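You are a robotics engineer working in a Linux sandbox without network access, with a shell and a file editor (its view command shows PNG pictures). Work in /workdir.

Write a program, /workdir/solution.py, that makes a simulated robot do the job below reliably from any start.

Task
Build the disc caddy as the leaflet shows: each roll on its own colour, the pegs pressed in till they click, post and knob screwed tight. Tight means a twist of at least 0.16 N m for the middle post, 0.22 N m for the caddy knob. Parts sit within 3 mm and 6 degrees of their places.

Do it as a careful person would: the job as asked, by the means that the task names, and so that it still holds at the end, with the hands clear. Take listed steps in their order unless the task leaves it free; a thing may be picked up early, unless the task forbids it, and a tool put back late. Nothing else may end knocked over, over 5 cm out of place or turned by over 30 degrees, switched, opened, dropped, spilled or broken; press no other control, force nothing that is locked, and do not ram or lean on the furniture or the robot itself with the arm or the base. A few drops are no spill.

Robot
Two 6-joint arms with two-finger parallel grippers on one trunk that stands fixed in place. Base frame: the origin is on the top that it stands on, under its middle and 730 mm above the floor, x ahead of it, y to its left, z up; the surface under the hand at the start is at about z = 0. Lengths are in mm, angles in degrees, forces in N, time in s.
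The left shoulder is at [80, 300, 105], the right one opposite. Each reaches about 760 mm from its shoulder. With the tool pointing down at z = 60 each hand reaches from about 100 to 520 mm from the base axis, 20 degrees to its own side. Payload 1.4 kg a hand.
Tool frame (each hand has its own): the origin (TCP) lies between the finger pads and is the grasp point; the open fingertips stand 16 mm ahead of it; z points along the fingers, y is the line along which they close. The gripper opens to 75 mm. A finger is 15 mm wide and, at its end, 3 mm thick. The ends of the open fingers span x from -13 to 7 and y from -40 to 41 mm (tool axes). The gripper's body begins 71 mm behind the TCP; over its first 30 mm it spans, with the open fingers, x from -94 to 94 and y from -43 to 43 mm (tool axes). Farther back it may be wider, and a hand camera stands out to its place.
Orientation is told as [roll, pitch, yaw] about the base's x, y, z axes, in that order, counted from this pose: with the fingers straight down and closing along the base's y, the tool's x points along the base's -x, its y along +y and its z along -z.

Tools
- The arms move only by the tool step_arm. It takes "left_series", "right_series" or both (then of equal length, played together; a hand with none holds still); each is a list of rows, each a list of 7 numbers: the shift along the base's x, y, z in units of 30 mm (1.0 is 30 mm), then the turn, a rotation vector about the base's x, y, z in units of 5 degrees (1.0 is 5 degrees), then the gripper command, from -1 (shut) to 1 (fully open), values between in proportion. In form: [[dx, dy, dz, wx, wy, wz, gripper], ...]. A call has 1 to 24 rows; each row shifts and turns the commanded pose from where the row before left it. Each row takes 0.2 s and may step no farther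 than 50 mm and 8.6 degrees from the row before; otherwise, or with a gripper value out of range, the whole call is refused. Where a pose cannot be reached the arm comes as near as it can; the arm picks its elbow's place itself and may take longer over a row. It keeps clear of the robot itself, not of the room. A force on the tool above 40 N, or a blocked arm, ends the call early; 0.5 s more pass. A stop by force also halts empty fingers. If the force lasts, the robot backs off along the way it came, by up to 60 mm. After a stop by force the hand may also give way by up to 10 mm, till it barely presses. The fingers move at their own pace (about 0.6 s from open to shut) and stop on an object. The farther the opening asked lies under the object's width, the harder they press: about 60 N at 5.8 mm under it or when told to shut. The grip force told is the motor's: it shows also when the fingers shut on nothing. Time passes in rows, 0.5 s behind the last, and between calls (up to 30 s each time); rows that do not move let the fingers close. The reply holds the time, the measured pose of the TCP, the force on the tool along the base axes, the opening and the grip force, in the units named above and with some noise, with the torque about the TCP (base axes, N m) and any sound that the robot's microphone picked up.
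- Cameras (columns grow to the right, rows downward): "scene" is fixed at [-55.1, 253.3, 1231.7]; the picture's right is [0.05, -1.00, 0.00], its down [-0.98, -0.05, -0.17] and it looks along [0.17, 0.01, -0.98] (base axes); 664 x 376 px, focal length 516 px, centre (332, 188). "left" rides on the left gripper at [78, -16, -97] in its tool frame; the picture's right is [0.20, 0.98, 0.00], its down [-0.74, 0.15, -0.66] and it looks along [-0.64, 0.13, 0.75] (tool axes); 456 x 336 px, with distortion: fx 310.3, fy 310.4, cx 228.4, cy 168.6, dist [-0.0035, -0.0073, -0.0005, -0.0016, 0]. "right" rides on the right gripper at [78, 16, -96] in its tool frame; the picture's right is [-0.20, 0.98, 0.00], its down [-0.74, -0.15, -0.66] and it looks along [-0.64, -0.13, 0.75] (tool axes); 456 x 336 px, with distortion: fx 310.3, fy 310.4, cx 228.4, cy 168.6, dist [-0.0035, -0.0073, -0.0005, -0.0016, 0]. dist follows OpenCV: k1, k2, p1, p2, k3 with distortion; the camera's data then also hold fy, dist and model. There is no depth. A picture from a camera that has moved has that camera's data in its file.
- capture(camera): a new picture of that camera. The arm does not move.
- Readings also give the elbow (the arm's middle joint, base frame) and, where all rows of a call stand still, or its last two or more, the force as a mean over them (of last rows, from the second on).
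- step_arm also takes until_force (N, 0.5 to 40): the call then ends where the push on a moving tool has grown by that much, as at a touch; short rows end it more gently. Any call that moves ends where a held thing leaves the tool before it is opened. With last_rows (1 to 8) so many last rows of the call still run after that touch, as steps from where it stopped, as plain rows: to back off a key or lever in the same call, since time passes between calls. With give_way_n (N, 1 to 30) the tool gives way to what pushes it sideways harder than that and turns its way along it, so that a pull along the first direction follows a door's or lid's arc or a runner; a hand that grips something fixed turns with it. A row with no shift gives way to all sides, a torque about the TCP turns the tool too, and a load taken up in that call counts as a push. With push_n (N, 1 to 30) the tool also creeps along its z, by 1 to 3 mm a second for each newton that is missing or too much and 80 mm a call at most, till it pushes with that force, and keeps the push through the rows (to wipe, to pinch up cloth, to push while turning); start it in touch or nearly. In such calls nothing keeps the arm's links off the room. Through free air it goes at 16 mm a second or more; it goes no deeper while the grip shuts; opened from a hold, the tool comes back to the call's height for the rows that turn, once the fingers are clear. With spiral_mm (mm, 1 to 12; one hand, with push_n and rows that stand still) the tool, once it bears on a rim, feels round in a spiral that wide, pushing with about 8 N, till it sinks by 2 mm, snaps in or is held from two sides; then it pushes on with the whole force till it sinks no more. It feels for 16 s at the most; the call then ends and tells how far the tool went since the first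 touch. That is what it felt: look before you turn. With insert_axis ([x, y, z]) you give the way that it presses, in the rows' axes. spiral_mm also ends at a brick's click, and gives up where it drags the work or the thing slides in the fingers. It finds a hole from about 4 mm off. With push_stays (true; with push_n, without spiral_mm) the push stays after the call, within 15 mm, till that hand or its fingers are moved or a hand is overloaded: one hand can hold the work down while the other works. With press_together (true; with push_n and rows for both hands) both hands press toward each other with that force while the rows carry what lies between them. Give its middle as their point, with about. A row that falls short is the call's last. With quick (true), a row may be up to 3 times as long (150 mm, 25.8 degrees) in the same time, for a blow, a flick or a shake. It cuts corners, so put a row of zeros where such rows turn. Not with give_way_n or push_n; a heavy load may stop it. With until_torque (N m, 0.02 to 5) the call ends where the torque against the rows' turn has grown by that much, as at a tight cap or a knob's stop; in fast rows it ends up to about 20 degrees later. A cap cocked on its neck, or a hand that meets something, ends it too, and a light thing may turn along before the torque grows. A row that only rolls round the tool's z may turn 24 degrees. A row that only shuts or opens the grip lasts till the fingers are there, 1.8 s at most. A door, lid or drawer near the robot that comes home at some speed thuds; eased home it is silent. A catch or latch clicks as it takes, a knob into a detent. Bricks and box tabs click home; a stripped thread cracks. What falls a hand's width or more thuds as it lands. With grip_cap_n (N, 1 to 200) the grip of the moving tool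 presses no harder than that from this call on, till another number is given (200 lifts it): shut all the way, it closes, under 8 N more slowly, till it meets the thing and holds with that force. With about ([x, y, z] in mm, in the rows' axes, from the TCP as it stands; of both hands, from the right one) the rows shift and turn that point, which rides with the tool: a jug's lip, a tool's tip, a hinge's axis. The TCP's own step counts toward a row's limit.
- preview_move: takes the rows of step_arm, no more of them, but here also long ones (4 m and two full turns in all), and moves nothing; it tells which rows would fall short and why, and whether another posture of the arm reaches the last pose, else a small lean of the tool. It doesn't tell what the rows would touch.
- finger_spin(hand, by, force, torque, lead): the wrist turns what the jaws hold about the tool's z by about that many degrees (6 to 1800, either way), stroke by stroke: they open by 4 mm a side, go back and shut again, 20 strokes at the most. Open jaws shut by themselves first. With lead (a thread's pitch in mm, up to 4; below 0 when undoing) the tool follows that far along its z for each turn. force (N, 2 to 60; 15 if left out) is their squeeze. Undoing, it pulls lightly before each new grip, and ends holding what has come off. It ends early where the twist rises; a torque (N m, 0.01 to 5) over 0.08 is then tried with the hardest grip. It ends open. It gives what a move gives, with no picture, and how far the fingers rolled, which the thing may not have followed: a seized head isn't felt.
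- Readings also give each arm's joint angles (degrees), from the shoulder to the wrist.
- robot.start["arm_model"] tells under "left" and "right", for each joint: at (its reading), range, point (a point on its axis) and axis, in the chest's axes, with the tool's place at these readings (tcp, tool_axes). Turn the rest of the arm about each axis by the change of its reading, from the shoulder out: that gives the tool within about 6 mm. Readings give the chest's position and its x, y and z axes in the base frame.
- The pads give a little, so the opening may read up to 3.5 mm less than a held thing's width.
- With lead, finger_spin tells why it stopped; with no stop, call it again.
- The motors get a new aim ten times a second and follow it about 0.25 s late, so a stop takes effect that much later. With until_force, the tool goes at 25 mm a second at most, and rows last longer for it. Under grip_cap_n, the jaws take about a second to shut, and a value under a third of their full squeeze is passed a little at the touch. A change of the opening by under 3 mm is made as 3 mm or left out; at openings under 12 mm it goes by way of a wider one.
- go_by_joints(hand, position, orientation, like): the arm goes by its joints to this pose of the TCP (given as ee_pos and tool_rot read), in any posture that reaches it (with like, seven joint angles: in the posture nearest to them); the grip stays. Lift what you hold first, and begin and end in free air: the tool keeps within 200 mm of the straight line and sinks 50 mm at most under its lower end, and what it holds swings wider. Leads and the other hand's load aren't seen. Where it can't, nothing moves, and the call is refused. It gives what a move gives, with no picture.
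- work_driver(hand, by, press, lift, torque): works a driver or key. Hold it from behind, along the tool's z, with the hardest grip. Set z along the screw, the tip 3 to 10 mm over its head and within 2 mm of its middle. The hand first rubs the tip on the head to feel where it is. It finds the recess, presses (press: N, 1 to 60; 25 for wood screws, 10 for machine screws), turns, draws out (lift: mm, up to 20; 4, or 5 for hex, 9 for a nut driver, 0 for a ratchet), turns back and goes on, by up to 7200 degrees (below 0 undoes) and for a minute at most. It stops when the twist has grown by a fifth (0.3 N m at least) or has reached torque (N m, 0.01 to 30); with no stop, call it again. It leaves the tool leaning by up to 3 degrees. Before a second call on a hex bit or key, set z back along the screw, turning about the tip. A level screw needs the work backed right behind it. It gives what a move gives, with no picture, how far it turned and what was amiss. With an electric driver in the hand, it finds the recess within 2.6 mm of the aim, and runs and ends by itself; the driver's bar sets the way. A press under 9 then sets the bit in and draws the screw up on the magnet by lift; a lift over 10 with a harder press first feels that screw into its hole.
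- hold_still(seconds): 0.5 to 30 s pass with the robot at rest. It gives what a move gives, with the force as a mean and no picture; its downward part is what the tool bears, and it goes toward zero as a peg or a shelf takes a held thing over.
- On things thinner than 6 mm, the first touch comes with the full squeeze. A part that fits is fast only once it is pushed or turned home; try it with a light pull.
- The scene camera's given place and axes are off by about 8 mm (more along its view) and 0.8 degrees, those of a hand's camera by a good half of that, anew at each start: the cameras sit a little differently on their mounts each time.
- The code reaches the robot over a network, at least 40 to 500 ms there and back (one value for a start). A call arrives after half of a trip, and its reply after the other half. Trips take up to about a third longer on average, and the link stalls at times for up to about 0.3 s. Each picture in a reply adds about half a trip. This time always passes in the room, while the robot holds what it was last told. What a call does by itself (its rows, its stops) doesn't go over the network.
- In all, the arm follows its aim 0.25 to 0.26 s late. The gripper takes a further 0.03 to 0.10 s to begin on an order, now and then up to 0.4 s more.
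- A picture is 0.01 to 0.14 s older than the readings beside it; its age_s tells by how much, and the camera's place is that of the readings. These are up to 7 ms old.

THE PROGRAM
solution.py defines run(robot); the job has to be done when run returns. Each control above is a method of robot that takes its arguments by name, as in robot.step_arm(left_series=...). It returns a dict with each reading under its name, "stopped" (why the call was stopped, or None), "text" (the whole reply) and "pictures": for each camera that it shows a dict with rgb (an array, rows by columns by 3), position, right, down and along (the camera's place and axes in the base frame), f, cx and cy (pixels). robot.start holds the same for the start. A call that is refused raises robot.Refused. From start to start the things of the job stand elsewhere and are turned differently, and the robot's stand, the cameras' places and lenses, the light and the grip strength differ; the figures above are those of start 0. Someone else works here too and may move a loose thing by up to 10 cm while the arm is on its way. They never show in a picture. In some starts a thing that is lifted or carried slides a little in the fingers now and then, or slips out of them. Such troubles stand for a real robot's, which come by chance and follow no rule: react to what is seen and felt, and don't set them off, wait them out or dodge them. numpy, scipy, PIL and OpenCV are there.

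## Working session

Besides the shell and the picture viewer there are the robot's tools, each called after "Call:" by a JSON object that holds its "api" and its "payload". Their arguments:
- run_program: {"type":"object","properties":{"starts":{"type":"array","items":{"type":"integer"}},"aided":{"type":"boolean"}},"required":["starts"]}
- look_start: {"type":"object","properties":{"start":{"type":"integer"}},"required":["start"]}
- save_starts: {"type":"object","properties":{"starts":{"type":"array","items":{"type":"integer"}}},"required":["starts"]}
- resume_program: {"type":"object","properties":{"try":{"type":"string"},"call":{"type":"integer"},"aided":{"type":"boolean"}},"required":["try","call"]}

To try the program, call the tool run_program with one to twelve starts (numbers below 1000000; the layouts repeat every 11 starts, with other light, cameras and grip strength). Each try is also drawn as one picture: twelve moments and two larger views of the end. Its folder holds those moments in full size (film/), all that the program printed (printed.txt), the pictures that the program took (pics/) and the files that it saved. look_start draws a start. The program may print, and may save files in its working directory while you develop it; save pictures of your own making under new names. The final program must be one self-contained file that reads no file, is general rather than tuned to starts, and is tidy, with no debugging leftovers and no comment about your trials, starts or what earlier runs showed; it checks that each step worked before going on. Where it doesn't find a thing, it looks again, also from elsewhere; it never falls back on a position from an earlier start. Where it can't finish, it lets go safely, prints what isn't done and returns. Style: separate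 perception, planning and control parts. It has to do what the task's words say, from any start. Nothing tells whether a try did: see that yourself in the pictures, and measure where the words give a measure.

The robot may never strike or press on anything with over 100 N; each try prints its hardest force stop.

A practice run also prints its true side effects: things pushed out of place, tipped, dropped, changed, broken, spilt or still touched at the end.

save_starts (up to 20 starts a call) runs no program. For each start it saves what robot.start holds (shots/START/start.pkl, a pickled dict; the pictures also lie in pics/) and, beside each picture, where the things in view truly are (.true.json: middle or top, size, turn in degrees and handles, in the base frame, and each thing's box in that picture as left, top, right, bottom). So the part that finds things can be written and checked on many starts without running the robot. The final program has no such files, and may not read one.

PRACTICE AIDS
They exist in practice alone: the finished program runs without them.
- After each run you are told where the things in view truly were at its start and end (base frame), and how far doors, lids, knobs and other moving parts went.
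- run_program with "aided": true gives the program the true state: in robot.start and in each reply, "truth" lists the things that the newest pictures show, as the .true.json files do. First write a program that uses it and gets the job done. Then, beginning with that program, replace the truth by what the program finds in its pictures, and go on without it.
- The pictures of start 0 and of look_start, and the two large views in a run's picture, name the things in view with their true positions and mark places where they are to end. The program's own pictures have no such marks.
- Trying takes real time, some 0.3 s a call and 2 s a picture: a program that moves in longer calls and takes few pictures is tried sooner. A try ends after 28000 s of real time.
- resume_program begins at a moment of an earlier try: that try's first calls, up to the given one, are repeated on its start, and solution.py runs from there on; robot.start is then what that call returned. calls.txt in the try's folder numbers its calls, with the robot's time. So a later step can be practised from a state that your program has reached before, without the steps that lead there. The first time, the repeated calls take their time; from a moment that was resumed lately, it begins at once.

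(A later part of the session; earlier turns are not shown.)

```bash
cd /workdir && wc -l src/* && cat mk.sh && cat src/00_head* src/10_geometry* src/20_vision*
```

```text
    15 src/00_head.py
   238 src/10_geometry.py
   251 src/20_vision.py
    87 src/25_search.py
   172 src/30_models.py
    80 src/33_room.py
   302 src/35_world.py
   324 src/50_planning.py
   187 src/60_control.py
   381 src/70_skills.py
   170 src/80_job.py
  2207 total
#!/bin/bash
# usage: mk.sh [RUN CK CALL] [extra.py] -> solution.py with the development log
cd /workdir; cat src/*.py $4 devlog.py > solution.py
if [ -n "$1" ]; then echo "RESUME = ('$1', '$2', $3)" >> solution.py; else echo "RESUME = None" >> solution.py; fi
python -m py_compile solution.py
"""Build the disc caddy: post, five rolls, ten pegs, lid, collar, knob."""

import copy
import functools
import itertools
import math
import re
from dataclasses import dataclass, field

import cv2
import numpy as np
from scipy.optimize import least_squares
from scipy.spatial.transform import Rotation


# ======================================================================================
# Geometry and kinematics (mm, degrees; a pose is a 4 x 4 matrix)
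# ======================================================================================

UP = np.array([0.0, 0.0, 1.0])
TOOL_DOWN = np.diag([-1.0, 1.0, -1.0])
JOINT_RANGE = np.array([[-148, 173], [-88, 118], [2, 175], [-88, 88], [2, 178], [-118, 118]], float)
UPPER_ARM, FOREARM, WRIST = 264.0, np.array([245.0, 0.0, 60.0]), 74.0
WRIST_TO_TCP = np.array([-44.05, 0.0, -166.3])


def rot_x(angle):
    c, s = math.cos(math.radians(angle)), math.sin(math.radians(angle))
    return np.array([[1, 0, 0], [0, c, -s], [0, s, c]])


def rot_y(angle):
    c, s = math.cos(math.radians(angle)), math.sin(math.radians(angle))
    return np.array([[c, 0, s], [0, 1, 0], [-s, 0, c]])


def rot_z(angle):
    c, s = math.cos(math.radians(angle)), math.sin(math.radians(angle))
    return np.array([[c, -s, 0], [s, c, 0], [0, 0, 1]])


def turn(rotvec):
    return cv2.Rodrigues(np.radians(np.asarray(rotvec, float)))[0]


def turn_vector(rotation):
    return Rotation.from_matrix(rotation).as_rotvec(degrees=True)


def pose_of(position=(0, 0, 0), rotation=None):
    pose = np.eye(4)
    pose[:3, 3] = position
    if rotation is not None:
        pose[:3, :3] = rotation
    return pose


def inverse(pose):
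    return pose_of(-pose[:3, :3].T @ pose[:3, 3], pose[:3, :3].T)


def carry(pose, points):
    return np.asarray(points, float) @ pose[:3, :3].T + pose[:3, 3]


def shifted(pose, shift):
    return pose_of(pose[:3, 3] + shift, pose[:3, :3])


def raised(pose, height):
    return shifted(pose, height * UP)


def nudged(pose, step):
    """The pose shifted by step[:3] and turned about its own origin by step[3:]."""
    return pose_of(pose[:3, 3] + step[:3], turn(step[3:]) @ pose[:3, :3])


def difference(pose, origin):
    """The step for which nudged(origin, step) is pose."""
    return np.r_[pose[:3, 3] - origin[:3, 3], turn_vector(pose[:3, :3] @ origin[:3, :3].T)]


def swung(pose, centre, rotation):
    """The pose turned about a point."""
    return pose_of(centre + rotation @ (pose[:3, 3] - centre), rotation @ pose[:3, :3])


def length(vector):
    return float(np.linalg.norm(vector))


def unit(vectors):
    vectors = np.asarray(vectors, float)
    return vectors / np.maximum(np.linalg.norm(vectors, axis=-1, keepdims=True), 1e-9)


def heading(vector):
    return math.degrees(math.atan2(vector[1], vector[0]))


def polar(radius, angle):
    return radius * rot_z(angle)[:, 0]


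def lean_of(pose):
    """The angle between the z axis of a pose and the vertical."""
    return math.degrees(math.acos(np.clip(pose[2, 2], -1, 1)))


def tool_pose(position, yaw, pitch=0.0):
    """A tool that closes level, faces along yaw, and whose fingers point ahead by pitch."""
    return pose_of(position, rot_z(yaw) @ rot_y(-pitch) @ TOOL_DOWN)


def yaw_of(tool):
    return heading(tool[:3, 1]) - 90


class Chain:
    """The nominal kinematics of one arm."""

    def __init__(self, side):
        self.sign = 1.0 if side == "left" else -1.0
        self.foot = np.array([60.0, 300.0 * self.sign, 105.0])

    def frames(self, q):
        """The tool pose, a point on each joint's axis, and the axes."""
        s = self.sign
        r1 = rot_z(-s * q[0])
        r4 = r1 @ rot_y(q[1] + q[2] + q[3] - 180)
        r5 = r4 @ rot_x(s * (q[4] - 90))
        r6 = r5 @ rot_z(s * q[5])
        shoulder = self.foot + 20 * r1[:, 0]
        elbow = shoulder + r1 @ rot_y(q[1])[:, 2] * UPPER_ARM
        wrist = elbow + r1 @ rot_y(q[1] + q[2] - 90) @ FOREARM
        hub = wrist - WRIST * r4[:, 2]
        points = np.array([self.foot, shoulder, elbow, wrist, hub, hub])
        axes = np.array([-s * UP, r1[:, 1], r1[:, 1], r1[:, 1], s * r4[:, 0], s * r5[:, 2]])
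        return pose_of(hub + r6 @ WRIST_TO_TCP, r6 @ TOOL_DOWN), points, axes

    def forward(self, q):
        return self.frames(q)[0]

    def inverse(self, pose):
        """The joint angles for a tool pose (limits not checked), or None if it is too far."""
        r6 = pose[:3, :3] @ TOOL_DOWN
        hub = pose[:3, 3] - r6 @ WRIST_TO_TCP - self.foot
        swing = heading(hub)
        m = rot_z(-swing) @ r6
        pitch = math.degrees(math.atan2(m[0, 2], m[2, 2]))
        roll = -math.degrees(math.asin(np.clip(m[1, 2], -1, 1)))
        spin = math.degrees(math.atan2(m[1, 0], m[1, 1]))
        out, _, up = rot_z(-swing) @ hub + WRIST * rot_y(pitch)[:, 2] - [20, 0, 0]
        fore = length(FOREARM)
        cosine = (out ** 2 + up ** 2 - UPPER_ARM ** 2 - fore ** 2) / (2 * UPPER_ARM * fore)
        if abs(cosine) > 1:
            return None
        bend = math.acos(cosine)
        q2 = math.degrees(math.atan2(out, up) - math.atan2(fore * math.sin(bend), UPPER_ARM + fore * cosine))
        q3 = math.degrees(bend + math.atan2(FOREARM[2], FOREARM[0]))
        s = self.sign
        return np.array([-s * swing, q2, q3, pitch + 180 - q2 - q3, 90 + s * roll, s * spin])

    def jacobian(self, q):
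        """The tool's shift (mm) and turn (degrees) for one degree of each joint."""
        pose, points, axes = self.frames(q)
        return np.vstack([np.radians(np.cross(axes, pose[:3, 3] - points)).T, axes.T])

    def weight_torques(self, q):
        """Roughly what the arm's own weight asks of each joint, in N m."""
        pose, points, axes = self.frames(q)
        torques = np.zeros(6)
        masses = [(1.4, (points[1] + points[2]) / 2, 2), (1.0, (points[2] + points[3]) / 2, 3),
                  (0.4, points[3], 3), (0.4, points[4], 4), (0.9, carry(pose, [-30, 0, -95]), 6)]
        for mass, centre, count in masses:
            lever = centre - points[:count]
            torques[:count] += 0.00981 * mass * (axes[:count, 1] * lever[:, 0] - axes[:count, 0] * lever[:, 1])
        return torques


def joint_margin(q):
    """How far the joints are from their ends and the elbow from being stretched, in degrees."""
    if q is None:
        return -90.0
    return float(min((q - JOINT_RANGE[:, 0]).min(), (JOINT_RANGE[:, 1] - q).min(), (q[2] - 30) / 2))


class ArmModel:
    """Where tool and camera truly are at given joint readings: offsets, sag, play and the camera's mount."""

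    ERROR_SPREAD = np.r_[np.full(6, 2.5), 0.2, 0.2, 1.0, 1.0, 0.2, 0.5]

    def __init__(self, chain, mount, errors=np.zeros(12), stand=np.eye(4)):
        self.chain, self.mount, self.errors, self.stand = chain, mount, errors, stand
        self.foot = carry(stand, chain.foot)

    def joint_errors(self, q):
        torques = self.chain.weight_torques(q)
        sag, play = self.errors[6:10] * torques[1:5], self.errors[10:] * np.tanh(torques[4:] / 0.04)
        return self.errors[:6] + np.r_[0, sag, 0] + np.r_[np.zeros(4), play]

    def tool(self, q):
        return self.stand @ self.chain.forward(q + self.joint_errors(q))

    def links(self, q):
        """Where shoulder and elbow are, and the pose of the wrist's motor."""
        _, points, axes = self.chain.frames(q + self.errors[:6])
        ahead, across = self.chain.sign * axes[4], axes[3]
        wrist = pose_of(points[4], np.c_[ahead, across, np.cross(ahead, across)])
        return *carry(self.stand, points[1:3]), self.stand @ wrist

    def camera(self, q):
        return self.tool(q) @ self.mount

    def angles(self, tool):
        """The readings at which the tool truly has this pose, or None."""
        q = self.chain.inverse(inverse(self.stand) @ tool)
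        return None if q is None else q - self.joint_errors(q - self.joint_errors(q))

    def margin(self, tool):
        return joint_margin(self.angles(tool))

    def bearing(self, point):
        return heading(point - self.foot)

    def shifted_to(self, seen, known):
        """This model in the frame of another arm, by one thing's pose as each of them has it."""
        return ArmModel(self.chain, self.mount, self.errors, known @ inverse(seen) @ self.stand)

    def calibrated(self, sightings):
        """The model that best explains (readings, pose of one level thing as the camera saw it) pairs.

        Also gives that thing's pose and each sighting's misfit in units of its expected noise."""
        def model_of(x):
            return ArmModel(self.chain, pose_of(x[12:15], turn(x[15:18])) @ self.mount, x[:12], self.stand)

        def level_pose(x):
            return pose_of(x[18:21], rot_z(x[21]))

        def misfits(x):
            model, pose = model_of(x), level_pose(x)
            return np.array([difference(model.camera(q) @ seen, pose) for q, seen in sightings]) / noise

        noise = np.array([0.7, 0.7, 0.4, 0.14, 0.14, 0.25])
        spread = np.r_[self.ERROR_SPREAD, np.full(3, 0.4), np.full(3, 0.3)]
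        first = self.camera(sightings[0][0]) @ sightings[0][1]
        guess = np.r_[self.errors, np.zeros(6), first[:2, 3], 0, heading(first[:3, 0])]
        x = least_squares(lambda x: np.r_[misfits(x).ravel(), x[:18] / spread, x[20] / 0.5],
                          guess, loss="soft_l1", f_scale=1.5, max_nfev=40).x
        return model_of(x), level_pose(x), abs(misfits(x)).max(1)


# ======================================================================================
# Perception: pictures, and fitting the outlines of known shapes to them
# ======================================================================================

FAINT_EDGE = 4.0
EDGE_BIAS = 0.25
NEAREST = 75.0


def sample(image, pixels):
    """Bilinear look-up of an image at an array of (column, row) pairs."""
    flat = np.asarray(pixels, np.float32).reshape(-1, 2)
    count = len(flat)
    grid = np.pad(flat, ((0, -count % 512 + 512 * (count == 0)), (0, 0))).reshape(-1, 512, 2)
    values = cv2.remap(image, grid, None, cv2.INTER_LINEAR, borderMode=cv2.BORDER_REPLICATE)
    return values.reshape(-1, *image.shape[2:])[:count].reshape(np.shape(pixels)[:-1] + image.shape[2:])


def told_camera_pose(picture):
    u, _, vt = np.linalg.svd(np.array([picture["right"], picture["down"], picture["along"]]).T)
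    return pose_of(picture["position"], u @ vt)


class View:
    """A picture with its camera's lens and pose, and a mask of the pixels that the hand hides."""

    def __init__(self, picture, pose=None):
        self.rgb = np.asarray(picture["rgb"], np.float32)
        self.pose = told_camera_pose(picture) if pose is None else pose
        self.focal = np.array([picture["f"], picture.get("fy", picture["f"])], float)
        self.centre = np.array([picture["cx"], picture["cy"]], float)
        self.distortion = np.asarray(picture.get("dist", np.zeros(5)), float)
        self.hidden = np.zeros(self.rgb.shape[:2], np.uint8)
        self.angles, self.cast = None, np.zeros(3)

    @property
    def eye(self):
        return self.pose[:3, 3]

    def without(self, things):
        """The same picture, with some things masked."""
        view = copy.copy(self)
        view.hidden = self.hidden.copy()
        view.hide(carry(thing.pose, piece.points) for thing in things for piece in thing.shape.pieces)
        return view

    def seen_from(self, pose):
        """The same picture, with another pose of its camera and nothing masked."""
        view = copy.copy(self)
        view.pose, view.hidden = pose, np.zeros_like(self.hidden)
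        return view

    def tone_image(self):
        logs = np.log(cv2.GaussianBlur(self.rgb, (0, 0), 0.8) + 6)
        return logs @ np.array([[1 / 3, 1, 0.5], [1 / 3, -1, 0.5], [1 / 3, 0, -1]], np.float32)

    def tones(self, pixels):
        """Log brightness, red over green, and yellow over blue, without the camera's cast."""
        return sample(self.tone_image, pixels) - self.cast

    def hide(self, solids):
        """Mask convex sets of points, such as the pieces of the hand."""
        mask = np.zeros_like(self.hidden)
        for points in solids:
            pixels = self.project(points[self.local(points)[:, 2] > 5])
            if len(pixels) >= 3:
                cv2.fillConvexPoly(mask, cv2.convexHull(np.round(pixels).astype(np.int32)), 1)
        self.hidden |= cv2.dilate(mask, np.ones((7, 7), np.uint8))

    def local(self, points):
        return (points - self.eye) @ self.pose[:3, :3]

    def project(self, points):
        local = self.local(points)
        depth = np.maximum(local[..., 2], 1.0)
        x, y = np.clip(local[..., 0] / depth, -20, 20), np.clip(local[..., 1] / depth, -20, 20)
        k1, k2, p1, p2, k3 = self.distortion
        r2 = np.minimum(x * x + y * y, 1.5)
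        k = 1 + r2 * (k1 + r2 * (k2 + r2 * k3))
        bent = np.stack([x * k + 2 * p1 * x * y + p2 * (r2 + 2 * x * x),
                         y * k + 2 * p2 * x * y + p1 * (r2 + 2 * y * y)], -1)
        return bent * self.focal + self.centre

    def shows(self, pixels, border=3):
        """Which pixels lie in the picture and are not hidden by the hand."""
        rows, columns = self.hidden.shape
        u, v = pixels[..., 0], pixels[..., 1]
        inside = (u >= border) & (u < columns - border) & (v >= border) & (v < rows - border)
        free = self.hidden[np.clip(v, 0, rows - 1).astype(int), np.clip(u, 0, columns - 1).astype(int)] == 0
        return inside & free

    def pixel_rates(self, points, normals):
        """By how many pixels each point moves along its normal for a millimetre along each axis."""
        local = self.local(points)
        scaled = normals * self.focal / local[:, 2:]
        along = -(scaled * local[:, :2]).sum(1) / local[:, 2]
        return np.c_[scaled, along] @ self.pose[:3, :3].T


def outline(view, shape, pose, others=(), spacing=3.0):
    """The visible points of a shape's outlines: place, pixel, outward normal, expected contrast."""
    found = []
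    for piece in shape.pieces:
        world = carry(pose, piece.points)
        ahead = view.local(world)[:, 2] > 8
        if ahead.sum() < 3:
            continue
        own, pixels = piece.points[ahead], view.project(world[ahead])
        ring = cv2.convexHull(pixels.astype(np.float32), returnPoints=False).ravel()
        ring = np.r_[ring, ring[0]]
        edges = np.diff(pixels[ring], axis=0)
        run = np.r_[0, np.cumsum(np.linalg.norm(edges, axis=1) + 1e-9)]
        count = int(np.clip(run[-1] / spacing, 8, 400))
        stops = (np.arange(count) + 0.5) * run[-1] / count
        k = np.searchsorted(run, stops) - 1
        share = ((stops - run[k]) / (run[k + 1] - run[k]))[:, None]
        points = own[ring[k]] * (1 - share) + own[ring[k + 1]] * share
        keep = (points[:, 2] >= piece.span[0]) & (points[:, 2] <= piece.span[1])
        normals = unit(edges[k][:, ::-1] * [1, -1])
        found.append(np.c_[points, normals, np.tile(piece.contrast, (count, 1))][keep])
    table = np.vstack(found) if found else np.zeros((0, 8))
    points = carry(pose, table[:, :3])
    pixels = view.project(points)
    keep = view.shows(pixels) & (view.local(points)[:, 2] > NEAREST)
    keep[keep] = ~shape.blocks(pose, points[keep], view.eye, -0.4)
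    for other in others:
        keep[keep] = ~other.shape.blocks(other.pose, points[keep], view.eye, 1.5)
    return Outline(points[keep], pixels[keep], table[keep, 3:5], table[keep, 5:8])


@dataclass
class Outline:
    points: np.ndarray
    pixels: np.ndarray
    normals: np.ndarray
    contrast: np.ndarray


def edge_strength(steps, contrast):
    """The size of colour steps along the expected contrast, or in any colour where none is expected."""
    contrast = contrast.reshape(len(contrast), *[1] * (steps.ndim - 2), 3)
    return np.where(contrast.any(-1), (steps * contrast).sum(-1), np.linalg.norm(steps, axis=-1))


def nearest_edges(view, line, reach):
    """For each outline point, the distance in pixels to the picture's edge, and that edge's strength."""
    offsets = np.arange(-reach - 1.5, reach + 1.51, 0.5)
    across = line.pixels[:, None] + line.normals[:, None] * offsets[:, None]
    along = (line.normals[:, ::-1] * [1, -1])[:, None]
    profile = sum(sample(view.rgb, across + k * along) for k in (-1.5, -0.5, 0.5, 1.5)) / 4
    steps = (profile[:, 4:] - profile[:, :-4] + profile[:, 3:-1] - profile[:, 1:-3]) / 2
    strength, offsets = edge_strength(steps, line.contrast), offsets[2:-2]
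    before, middle, after = strength[:, :-2], strength[:, 1:-1], strength[:, 2:]
    peaks = np.where((middle >= before) & (middle >= after) & (middle > 0), middle, 0)
    best = np.argmax(peaks * np.exp(-0.7 * (offsets[1:-1] / reach) ** 2), axis=1)
    pick = np.arange(len(best)), best
    bend = np.minimum(before[pick] - 2 * middle[pick] + after[pick], -1e-6)
    return offsets[1:-1][best] + 0.25 * (before[pick] - after[pick]) / bend, peaks[pick]


@dataclass
class Fit:
    """A fitted pose, and the share and the number of outline points that agree with the picture."""
    pose: np.ndarray
    support: float
    count: int


def fit_pose(view, shape, pose, spread, others=(), reaches=(6, 4, 3, 2, 2), frame=None, start=None):
    """Fit a shape's pose to the picture's edges.

    spread is the doubt about pose, along and about the axes of frame (or the vertical through its origin)."""
    frame = pose_of(pose[:3, 3]) if frame is None else frame
    basis = np.kron(np.eye(2), frame[:3, :3].T)
    basis[:3, 3:] = frame[:3, :3].T @ np.radians(np.cross(np.eye(3), frame[:3, 3] - pose[:3, 3])).T
    prior = np.diag(np.r_[np.zeros(6), EDGE_BIAS ** -2])
    prior[:6, :6] = basis.T @ np.diag(np.asarray(spread, float) ** -2.0) @ basis
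    fit = Fit(pose if start is None else start, 0.0, 0)
    for reach in reaches:
        line = outline(view, shape, fit.pose, others)
        if len(line.points) < 8:
            return Fit(pose, 0.0, 0)
        gap, strength = nearest_edges(view, line, reach)
        rates = view.pixel_rates(line.points, line.normals)
        rates = np.c_[rates, np.radians(np.cross(line.points - fit.pose[:3, 3], rates)), np.ones(len(gap))]
        trust = np.clip((strength - FAINT_EDGE / 2) / (3 * FAINT_EDGE), 0, 1)
        drift, step = np.r_[difference(fit.pose, pose), 0], np.zeros(7)
        for tolerance in (reach / 2, reach / 3, reach / 4, reach / 4):
            weight = trust / (1 + ((gap - rates @ step) / tolerance) ** 2)
            step = np.linalg.solve(rates.T @ (rates * weight[:, None]) + prior, rates.T @ (weight * gap) - prior @ drift)
        agrees = (abs(gap - rates @ step) < 1.0) & (strength > FAINT_EDGE)
        fit = Fit(nudged(fit.pose, step[:6]), float(agrees.mean()), int(agrees.sum()))
    return fit


@dataclass
class Piece:
    """A convex set of points whose outline shows as an edge, between the heights of span."""
    points: np.ndarray
    contrast: tuple = (0.0, 0.0, 0.0)
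    span: tuple = (-np.inf, np.inf)


def turned_piece(profile, centre=(0, 0), **keywords):
    """A body of revolution from (radius, height) pairs."""
    count = int(12 * math.sqrt(max(radius for radius, _ in profile)))
    angles = np.arange(count) * 2 * np.pi / count
    rings = [np.c_[centre[0] + r * np.cos(angles), centre[1] + r * np.sin(angles), np.full(count, z)]
             for r, z in profile]
    return Piece(np.vstack(rings), **keywords)


@dataclass
class Shape:
    """Outline pieces, and cylinders (x, y, radius, bottom, top) for the solid: opaque ones and open or clear ones."""
    pieces: list
    cylinders: list = field(default_factory=list)
    see_through: list = field(default_factory=list)

    @property
    def bulk(self):
        return np.array(self.cylinders + self.see_through, float)

    def joined(self, members):
        """This shape with others that are fixed to it, given as (shape, place of its foot)."""
        pieces, cylinders = list(self.pieces), list(self.cylinders)
        for shape, place in members:
            x, y, z = place
            pieces += [Piece(piece.points + place, piece.contrast, np.add(piece.span, z)) for piece in shape.pieces]
            cylinders += [np.add(cylinder, (x, y, 0, z, z)) for cylinder in shape.cylinders]
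        return Shape(pieces, cylinders, self.see_through)

    def blocks(self, pose, points, eye, grow):
        """Which points this shape hides from the eye."""
        back = inverse(pose)
        start = carry(back, points)
        ray = carry(back, eye) - start
        rise = np.where(abs(ray[:, 2]) < 1e-6, 1e-6, ray[:, 2])
        flat = np.maximum((ray[:, :2] ** 2).sum(1), 1e-9)
        hidden = np.zeros(len(points), bool)
        for x, y, radius, bottom, top in self.cylinders:
            ends = (np.array([[bottom + 0.3], [top + min(grow, 0.5)]]) - start[:, 2]) / rise
            first, last = np.maximum(ends.min(0), 0), np.minimum(ends.max(0), 1)
            offset = start[:, :2] - [x, y]
            nearest = np.clip(-(offset * ray[:, :2]).sum(1) / flat, first, last)
            distance = np.linalg.norm(offset + nearest[:, None] * ray[:, :2], axis=1)
            hidden |= (last > first) & (distance < radius + grow)
        return hidden
```

```bash
cd /workdir && cat src/25_search* src/30_models*
```

```text
# ======================================================================================
# Perception: searching the table
# ======================================================================================

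@dataclass
class Probe:
    """Pairs of points on the two sides of a thing's outline, and the tone expected on the inner side.

    Its x axis points to the camera, unless the thing's own heading is searched for."""
    inside: np.ndarray
    outside: np.ndarray
    tones: np.ndarray

    @staticmethod
    def of(pairs):
        return Probe(*(np.array(column, float) for column in zip(*pairs)))

    def lifted(self, height):
        return Probe(self.inside + height * UP, self.outside + height * UP, self.tones)

    def thinned(self, stride):
        return Probe(self.inside[::stride], self.outside[::stride], self.tones[::stride])


def side_pairs(radius, heights, tone, gap):
    front = math.sqrt(radius ** 2 - (radius - gap) ** 2)
    return [((front, side * (radius - gap), z), (0, side * (radius + gap), z), tone)
            for z in heights for side in (-1, 1)]


def rim_pairs(radius, height, angles, tone, gap, centre=(0, 0, 0)):
    middle = np.add(centre, height * UP)
    return [(middle + polar(radius - gap, a), middle + polar(radius + gap, a), tone) for a in angles]


def seam_pairs(radius, inner, outer, tone):
    """Pairs above each other on the side of a cylinder that faces the camera."""
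    return [(polar(radius, a) + inner * UP, polar(radius, a) + outer * UP, tone) for a in (-40, 0, 40)]


def table_spots(low, high, step):
    xs, ys = np.arange(low[0], high[0], step), np.arange(low[1], high[1], step)
    return np.stack(np.meshgrid(xs, ys, indexing="ij"), -1).reshape(-1, 2).astype(np.float32)


def probe_scores(views, probe, spots, headings=None):
    """How well a probe fits at each spot, from 0 to 1, over the views that show the spot."""
    spread = np.array([0.5, 0.1, 0.1]) + np.outer(abs(probe.tones[:, 2]), [0, 0.02, 0.2])
    total, weight = np.zeros(len(spots)), np.full(len(spots), 0.25)
    for view in views:
        feet = np.c_[spots, np.full(len(spots), probe.inside[:, 2].mean())]
        pixels, depth = view.project(feet), view.local(feet)[:, 2]
        near = np.flatnonzero((depth > 40) & (abs(pixels - view.centre) < view.centre + 40).all(1))
        towards = view.eye[:2] - spots[near]
        angles = np.arctan2(towards[:, 1], towards[:, 0]) if headings is None else np.radians(headings[near])
        cos, sin = np.cos(angles)[:, None], np.sin(angles)[:, None]
        inner, outer = (view.project(np.stack([spots[near, :1] + cos * x - sin * y,
                                               spots[near, 1:] + sin * x + cos * y, z + 0 * cos], -1))
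                        for x, y, z in (probe.inside.T, probe.outside.T))
        seen = view.shows(inner) & view.shows(outer)
        inner, outer = view.tones(inner), view.tones(outer)
        likeness = np.exp(-0.5 * (((inner - probe.tones) / spread) ** 2).sum(-1))
        step = 1 - np.exp(-(((inner - outer) / [0.2, 0.1, 0.12]) ** 2).sum(-1))
        sharpness = np.clip(view.focal[0] / depth[near], 0, 1) ** 2 if len(views) > 1 else 1.0
        total[near] += sharpness * (likeness * step * seen).mean(1)
        weight[near] += sharpness * seen.mean(1)
    return total / weight


def sifted_scores(views, probe, spots, share=0.05):
    """probe_scores for the spots that look best at a first glance, and 0 for the others."""
    glance = probe_scores(views, probe.thinned(5), spots)
    best = np.argsort(-glance)[:max(int(share * len(spots)), 300)]
    scores = np.zeros(len(spots))
    scores[best] = probe_scores(views, probe, spots[best])
    return scores


def peaks(scores, spots, apart, count):
    """The indices of the best spots that lie apart."""
    scores, found = scores.copy(), []
    while len(found) < count and scores.max() > 0:
        found.append(int(scores.argmax()))
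        scores[np.linalg.norm(spots - spots[found[-1]], axis=1) < apart] = 0
    return found


# ======================================================================================
# The shapes of the hand and of the kit (origin at the foot of a thing, z up)
# ======================================================================================

# The robot's camera mast, the arms' feet and their plates, as cylinders (x, y, radius, top)
ROBOT_CYLINDERS = [(0, 0, 58, 70), (0, 0, 42, 150), (-35, 0, 45, 280), (-100, 0, 60, 900),
                   (60, 300, 52, 105), (60, -300, 52, 105), *((60, y, 42, 8) for y in (-365, -235, 235, 365))]
UPPER_ARM_RADIUS = 38.0
WRIST_MOTOR = np.array(list(itertools.product((0, 50, 100), (-33, 33), (-33, 35))), float)
FULL_OPENING = 75.0
PAD = np.array([-1.0, 0.0, 10.0])
# z, least x, greatest x, and the inner and outer face measured from half the opening
FINGER_LEVELS = [(16.2, -4.5, 6.4, 0.1, 2.9), (2.9, -16.6, 6.4, 0.1, 5.2), (-10.8, -29.3, 6.5, 1.0, 7.6),
                 (-28.0, -45.2, 6.6, 2.1, 14.7), (-39.0, -54.0, 7.0, 3.0, 19.5), (-50.0, -73.0, 7.0, 4.0, 24.5),
                 (-56.5, -94.0, 7.0, 4.5, 25.5), (-68.0, -94.0, 7.0, 4.5, 25.5)]
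# The ranges of x, y and z of the gripper's body, its camera and the wrist
HAND_BOXES = [((-94, 7), (-43, 43), (-101, -62.5)), ((68, 102), (-32, 32), (-122, -88)),
              ((-75, -13), (-31, 31), (-140, -101)), ((-13, 30), (-14, 14), (-145, -122)),
              ((30, 68), (-22, 22), (-130, -108)), ((-76, -12), (-32, 32), (-195, -140))]


def finger_sections(opening):
    """The fingers as 2 x 2 x 2 arrays of corners, tips first."""
    return [np.array([[[(x, side * (opening / 2 + y), level[0]) for y in level[3:]] for x in level[1:3]]
                      for level in pair])
            for pair in zip(FINGER_LEVELS, FINGER_LEVELS[1:]) for side in (-1, 1)]


def hand_sections(opening, boxes=HAND_BOXES):
    boxes = [np.array(list(itertools.product(*box)), float).reshape(2, 2, 2, 3) for box in boxes]
    return finger_sections(opening) + boxes


@functools.lru_cache
def hand_points(opening, spacing=20):
    """Points all over the surface of the hand."""
    points = []
    for corners in hand_sections(opening):
        sizes = [np.linalg.norm(np.diff(corners, axis=axis), axis=-1).max() for axis in range(3)]
        blends = [np.linspace([1, 0], [0, 1], int(size / spacing) + 2) for size in sizes]
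        grid = np.einsum("ai,bj,ck,ijkd->abcd", *blends, corners)
        skin = np.ones(grid.shape[:3], bool)
        skin[1:-1, 1:-1, 1:-1] = False
        points.append(grid[skin])
    return np.vstack(points)


def finger_shape(opening):
    """The outline of the dark fingers' ends, without their outer rear corners, which are cut away."""
    ends = [corners.reshape(8, 3)[[0, 2, 3, 4, 6, 7]] for corners in finger_sections(opening)[:6]]
    spans = [(3.5, 99), (-10, 2.3), (-27, -11.5)]
    return Shape([Piece(end, tuple(unit([1, 0.9, 0.7])), spans[k // 2]) for k, end in enumerate(ends)])


COLOURS = {"green": (80, 140, 95), "blue": (80, 120, 180), "pink": (190, 135, 140),
           "white": (190, 195, 205), "yellow": (190, 170, 60)}
TONES = {"green": (4.8, -0.36, 0.11), "blue": (4.85, -0.29, -0.4), "pink": (4.95, 0.25, 0.13),
         "white": (5.2, -0.03, -0.02), "yellow": (4.95, 0.1, 0.68),
         "walnut top": (4.1, 0.15, 0.19), "walnut side": (3.45, 0.29, 0.48),
         "brass top": (4.7, 0.19, 0.85), "brass side": (3.95, 0.38, 1.3), "bore": (3.2, 0.35, 0.7),
         "band": (3.95, 0.26, 0.53), "beech": (4.35, 0.22, 0.45), "under the lid": (4.65, 0.07, 0.15),
         "hole": (3.45, 0.28, 0.56), "table": (4.54, 0.21, 0.445)}

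BASE_TOP, SOCKET_TOP, STUD_TOP = 22.0, 34.9, 36.0
THREAD_LEAD = 1.25
POCKETS = {colour: polar(57.8, 72 * k) for k, colour in enumerate(COLOURS)}
SOCKETS = [polar(88.0, 72 * k + side * 15.92) for k in range(5) for side in (-1, 1)]
RACK_HOLES = [np.array([40.0 * k, 24.0 * side, 8.0]) for k in range(-2, 3) for side in (-1, 1)]


def base_shape():
    pieces = [turned_piece([(105.25, 0), (105.25, 21.15)], contrast=unit([1, 0.8, 0.4]), span=(18, 99))]
    from_brass = unit([-0.7, -0.7, 0.5])
    pieces.append(turned_piece([(3.45, BASE_TOP), (3.45, STUD_TOP)], contrast=from_brass))
    for colour, centre in POCKETS.items():
        to_wood = unit(np.subtract((60, 45, 45), COLOURS[colour]))
        pieces.append(turned_piece([(28.25, 26.2), (28.25, 26.65)], centre, contrast=to_wood))
    for centre in SOCKETS:
        pieces.append(turned_piece([(5.07, SOCKET_TOP)], centre, contrast=unit([1, 0.8, 0.1])))
        pieces.append(turned_piece([(6.75, BASE_TOP), (6.75, SOCKET_TOP)], centre, contrast=from_brass))
    sockets = [(x, y, 6.75, BASE_TOP, SOCKET_TOP) for x, y, _ in SOCKETS]
    return Shape(pieces, [(0, 0, 104, 0, 20.5), *sockets], [(0, 0, 106, 0, 27)])


def base_probe(filled):
    """The colours round the base: its pockets, or the tops of the rolls that stand in them."""
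    return Probe.of([pair for colour, centre in POCKETS.items() for pair in rim_pairs(
        *((25, 70) if colour in filled else (28, 26)), range(0, 360, 45), TONES[colour], 7, centre)])


BASE_SHAPE = base_shape()
BASE_EDGE = Probe.of(rim_pairs(105, 21, range(0, 360, 12), TONES["walnut top"], 7))
RACK_SHAPE = Shape([Piece(np.array([(x, y, 18.0) for x in (-100.2, 100.2) for y in (-42.1, 42.1)]))],
                   [(x, 0, 42, 0, 17) for x in (-58, -20, 20, 58)])
HOLE_SHAPE = Shape([Piece(np.array([(x, y, 10.0) for x in (-4.5, 4.5) for y in (-4.5, 4.5)]), unit([1, 0.8, 0.5]))])
HOLE_PROBE = Probe.of(rim_pairs(5, 10, range(0, 360, 60), TONES["hole"], 4.5))


@dataclass(eq=False)
class Kind:
    """What a sort of part looks like, how it is taken, and how far above its seat it meets the caddy.

    A part with a thread also has the height at which that catches, and the twist that makes it tight."""
    name: str
    shape: Shape
    probe: Probe
    grip_height: float
    grip_width: float
    squeeze: float
    pitches: tuple
    entry: float
    catch: float = 0.0
    tight: float = 0.0

    @property
    def height(self):
        return max(cylinder[4] for cylinder in self.shape.cylinders)


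def roll_kind(colour):
    top, side = TONES[colour], np.subtract(TONES[colour], (0.6, 0, 0))
    shape = Shape([turned_piece([(25, 0), (25, 48)])] + [turned_piece([(25, z)]) for z in (17, 31, 48)],
                  [(0, 0, 25, 0, 48)])
    probe = Probe.of(side_pairs(25, (8, 39), side, 4) + rim_pairs(25, 48, range(60, 301, 30), top, 5)
                     + seam_pairs(25, 24, 39, TONES["band"]) + seam_pairs(25, 39, 24, side)
                     + seam_pairs(25, 9, 24, side))
    return Kind(colour + " roll", shape, probe, 39, 50, 20, (8, 0, 16, 24, 32, -8, 40, -16, -24), 13)


ROLLS = {colour: roll_kind(colour) for colour in COLOURS}
POST = Kind(
    "post",
    Shape([turned_piece([(13.8, 0.7), (13.8, 92.3)]), turned_piece([(13.8, 16.5)]),
           turned_piece([(4, 92), (4, 142.2), (2.8, 143.7)])],
          [(0, 0, 13.8, 0, 92), (0, 0, 4, 92, 143)]),
    Probe.of(side_pairs(14, range(22, 90, 12), TONES["walnut side"], 4) + side_pairs(14, (7,), TONES["brass side"], 4)
             + seam_pairs(14, 7, 22, TONES["brass side"]) + seam_pairs(14, 22, 7, TONES["walnut side"])
             + side_pairs(4, (108, 124), TONES["brass side"], 4)),
    76, 28, 200, (0, 8, 16, 24, 32), 14, 6, 0.16)
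PEG = Kind(
    "peg",
    Shape([turned_piece([(6, 10)] + [(6 * math.cos(a), 75 + 6 * math.sin(a)) for a in np.linspace(0, 1.5, 6)])],
          [(0, 0, 4.8, 0, 10), (0, 0, 6, 10, 76), (0, 0, 3, 76, 80)]),
    Probe.of(side_pairs(6, range(18, 76, 8), TONES["beech"], 2.5)
             + [((0, y, 78), (-5, 2 * y, 84), TONES["beech"]) for y in (-2, 0, 2)]),
    62, 12, 200, (0, 8, 16, 24, 32), 10)
LID = Kind(
    "lid",
    Shape([turned_piece([(103.1, 0), (103.1, 4)]), turned_piece([(19.7, 4.3), (19.7, 25.9)]),
           turned_piece([(19.7, 25.9)]), turned_piece([(4.5, 26)])], [(0, 0, 19.7, 4.3, 26)], [(0, 0, 104, 0, 4)]),
    Probe.of(rim_pairs(104, 4, range(0, 360, 24), TONES["under the lid"], 7)
             + rim_pairs(20, 26, range(90, 271, 30), TONES["beech"], 5)
             + [(polar(30, a) + 4 * UP, polar(20, a) + 15 * UP, TONES["under the lid"]) for a in range(-60, 61, 20)]),
    16, 40, 200, (20, 24, 16, 28, 34, 8, 0), 52)
COLLAR = Kind(
    "collar",
    Shape([turned_piece([(12.6, 0), (12.6, 15.8)]), turned_piece([(5.2, 16)])], [(0, 0, 12.6, 0, 16)]),
    Probe.of(side_pairs(13, (4, 10), TONES["brass side"], 3) + rim_pairs(13, 16, range(90, 271, 45), TONES["brass top"], 4)
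             + [(polar(13, a) + 6 * UP, polar(19, a), TONES["brass side"]) for a in (-40, 0, 40)]
             + [((0, 0, 16), (0, y, 16), TONES["bore"]) for y in (-9, 9)]),
    12, 25, 200, (20, 24, 16, 28, 34, 8, 0), 26)
KNOB = Kind(
    "knob",
    Shape([turned_piece([(12.2, 0), (12.2, 14)]),
           turned_piece([(14.6, 14), (17.7, 18), (18, 23), (17.4, 31.2), (12.5, 35.2), (5, 37)])],
          [(0, 0, 12.2, 0, 14), (0, 0, 14.6, 14, 34), (0, 0, 17.4, 18, 31), (0, 0, 8, 30, 36)]),
    Probe.of(side_pairs(18, (20, 26), TONES["walnut side"], 4) + side_pairs(12, (3,), TONES["walnut side"], 4)
             + [(polar(9, a) + 35 * UP, polar(24, a) + 32 * UP, TONES["walnut top"]) for a in range(100, 261, 40)]
             + [(polar(12, a) + 5 * UP, polar(19, a), TONES["walnut side"]) for a in (-40, 0, 40)]),
    25, 36, 200, (20, 24, 16, 28, 34, 8, 0), 12, 8, 0.22)
```

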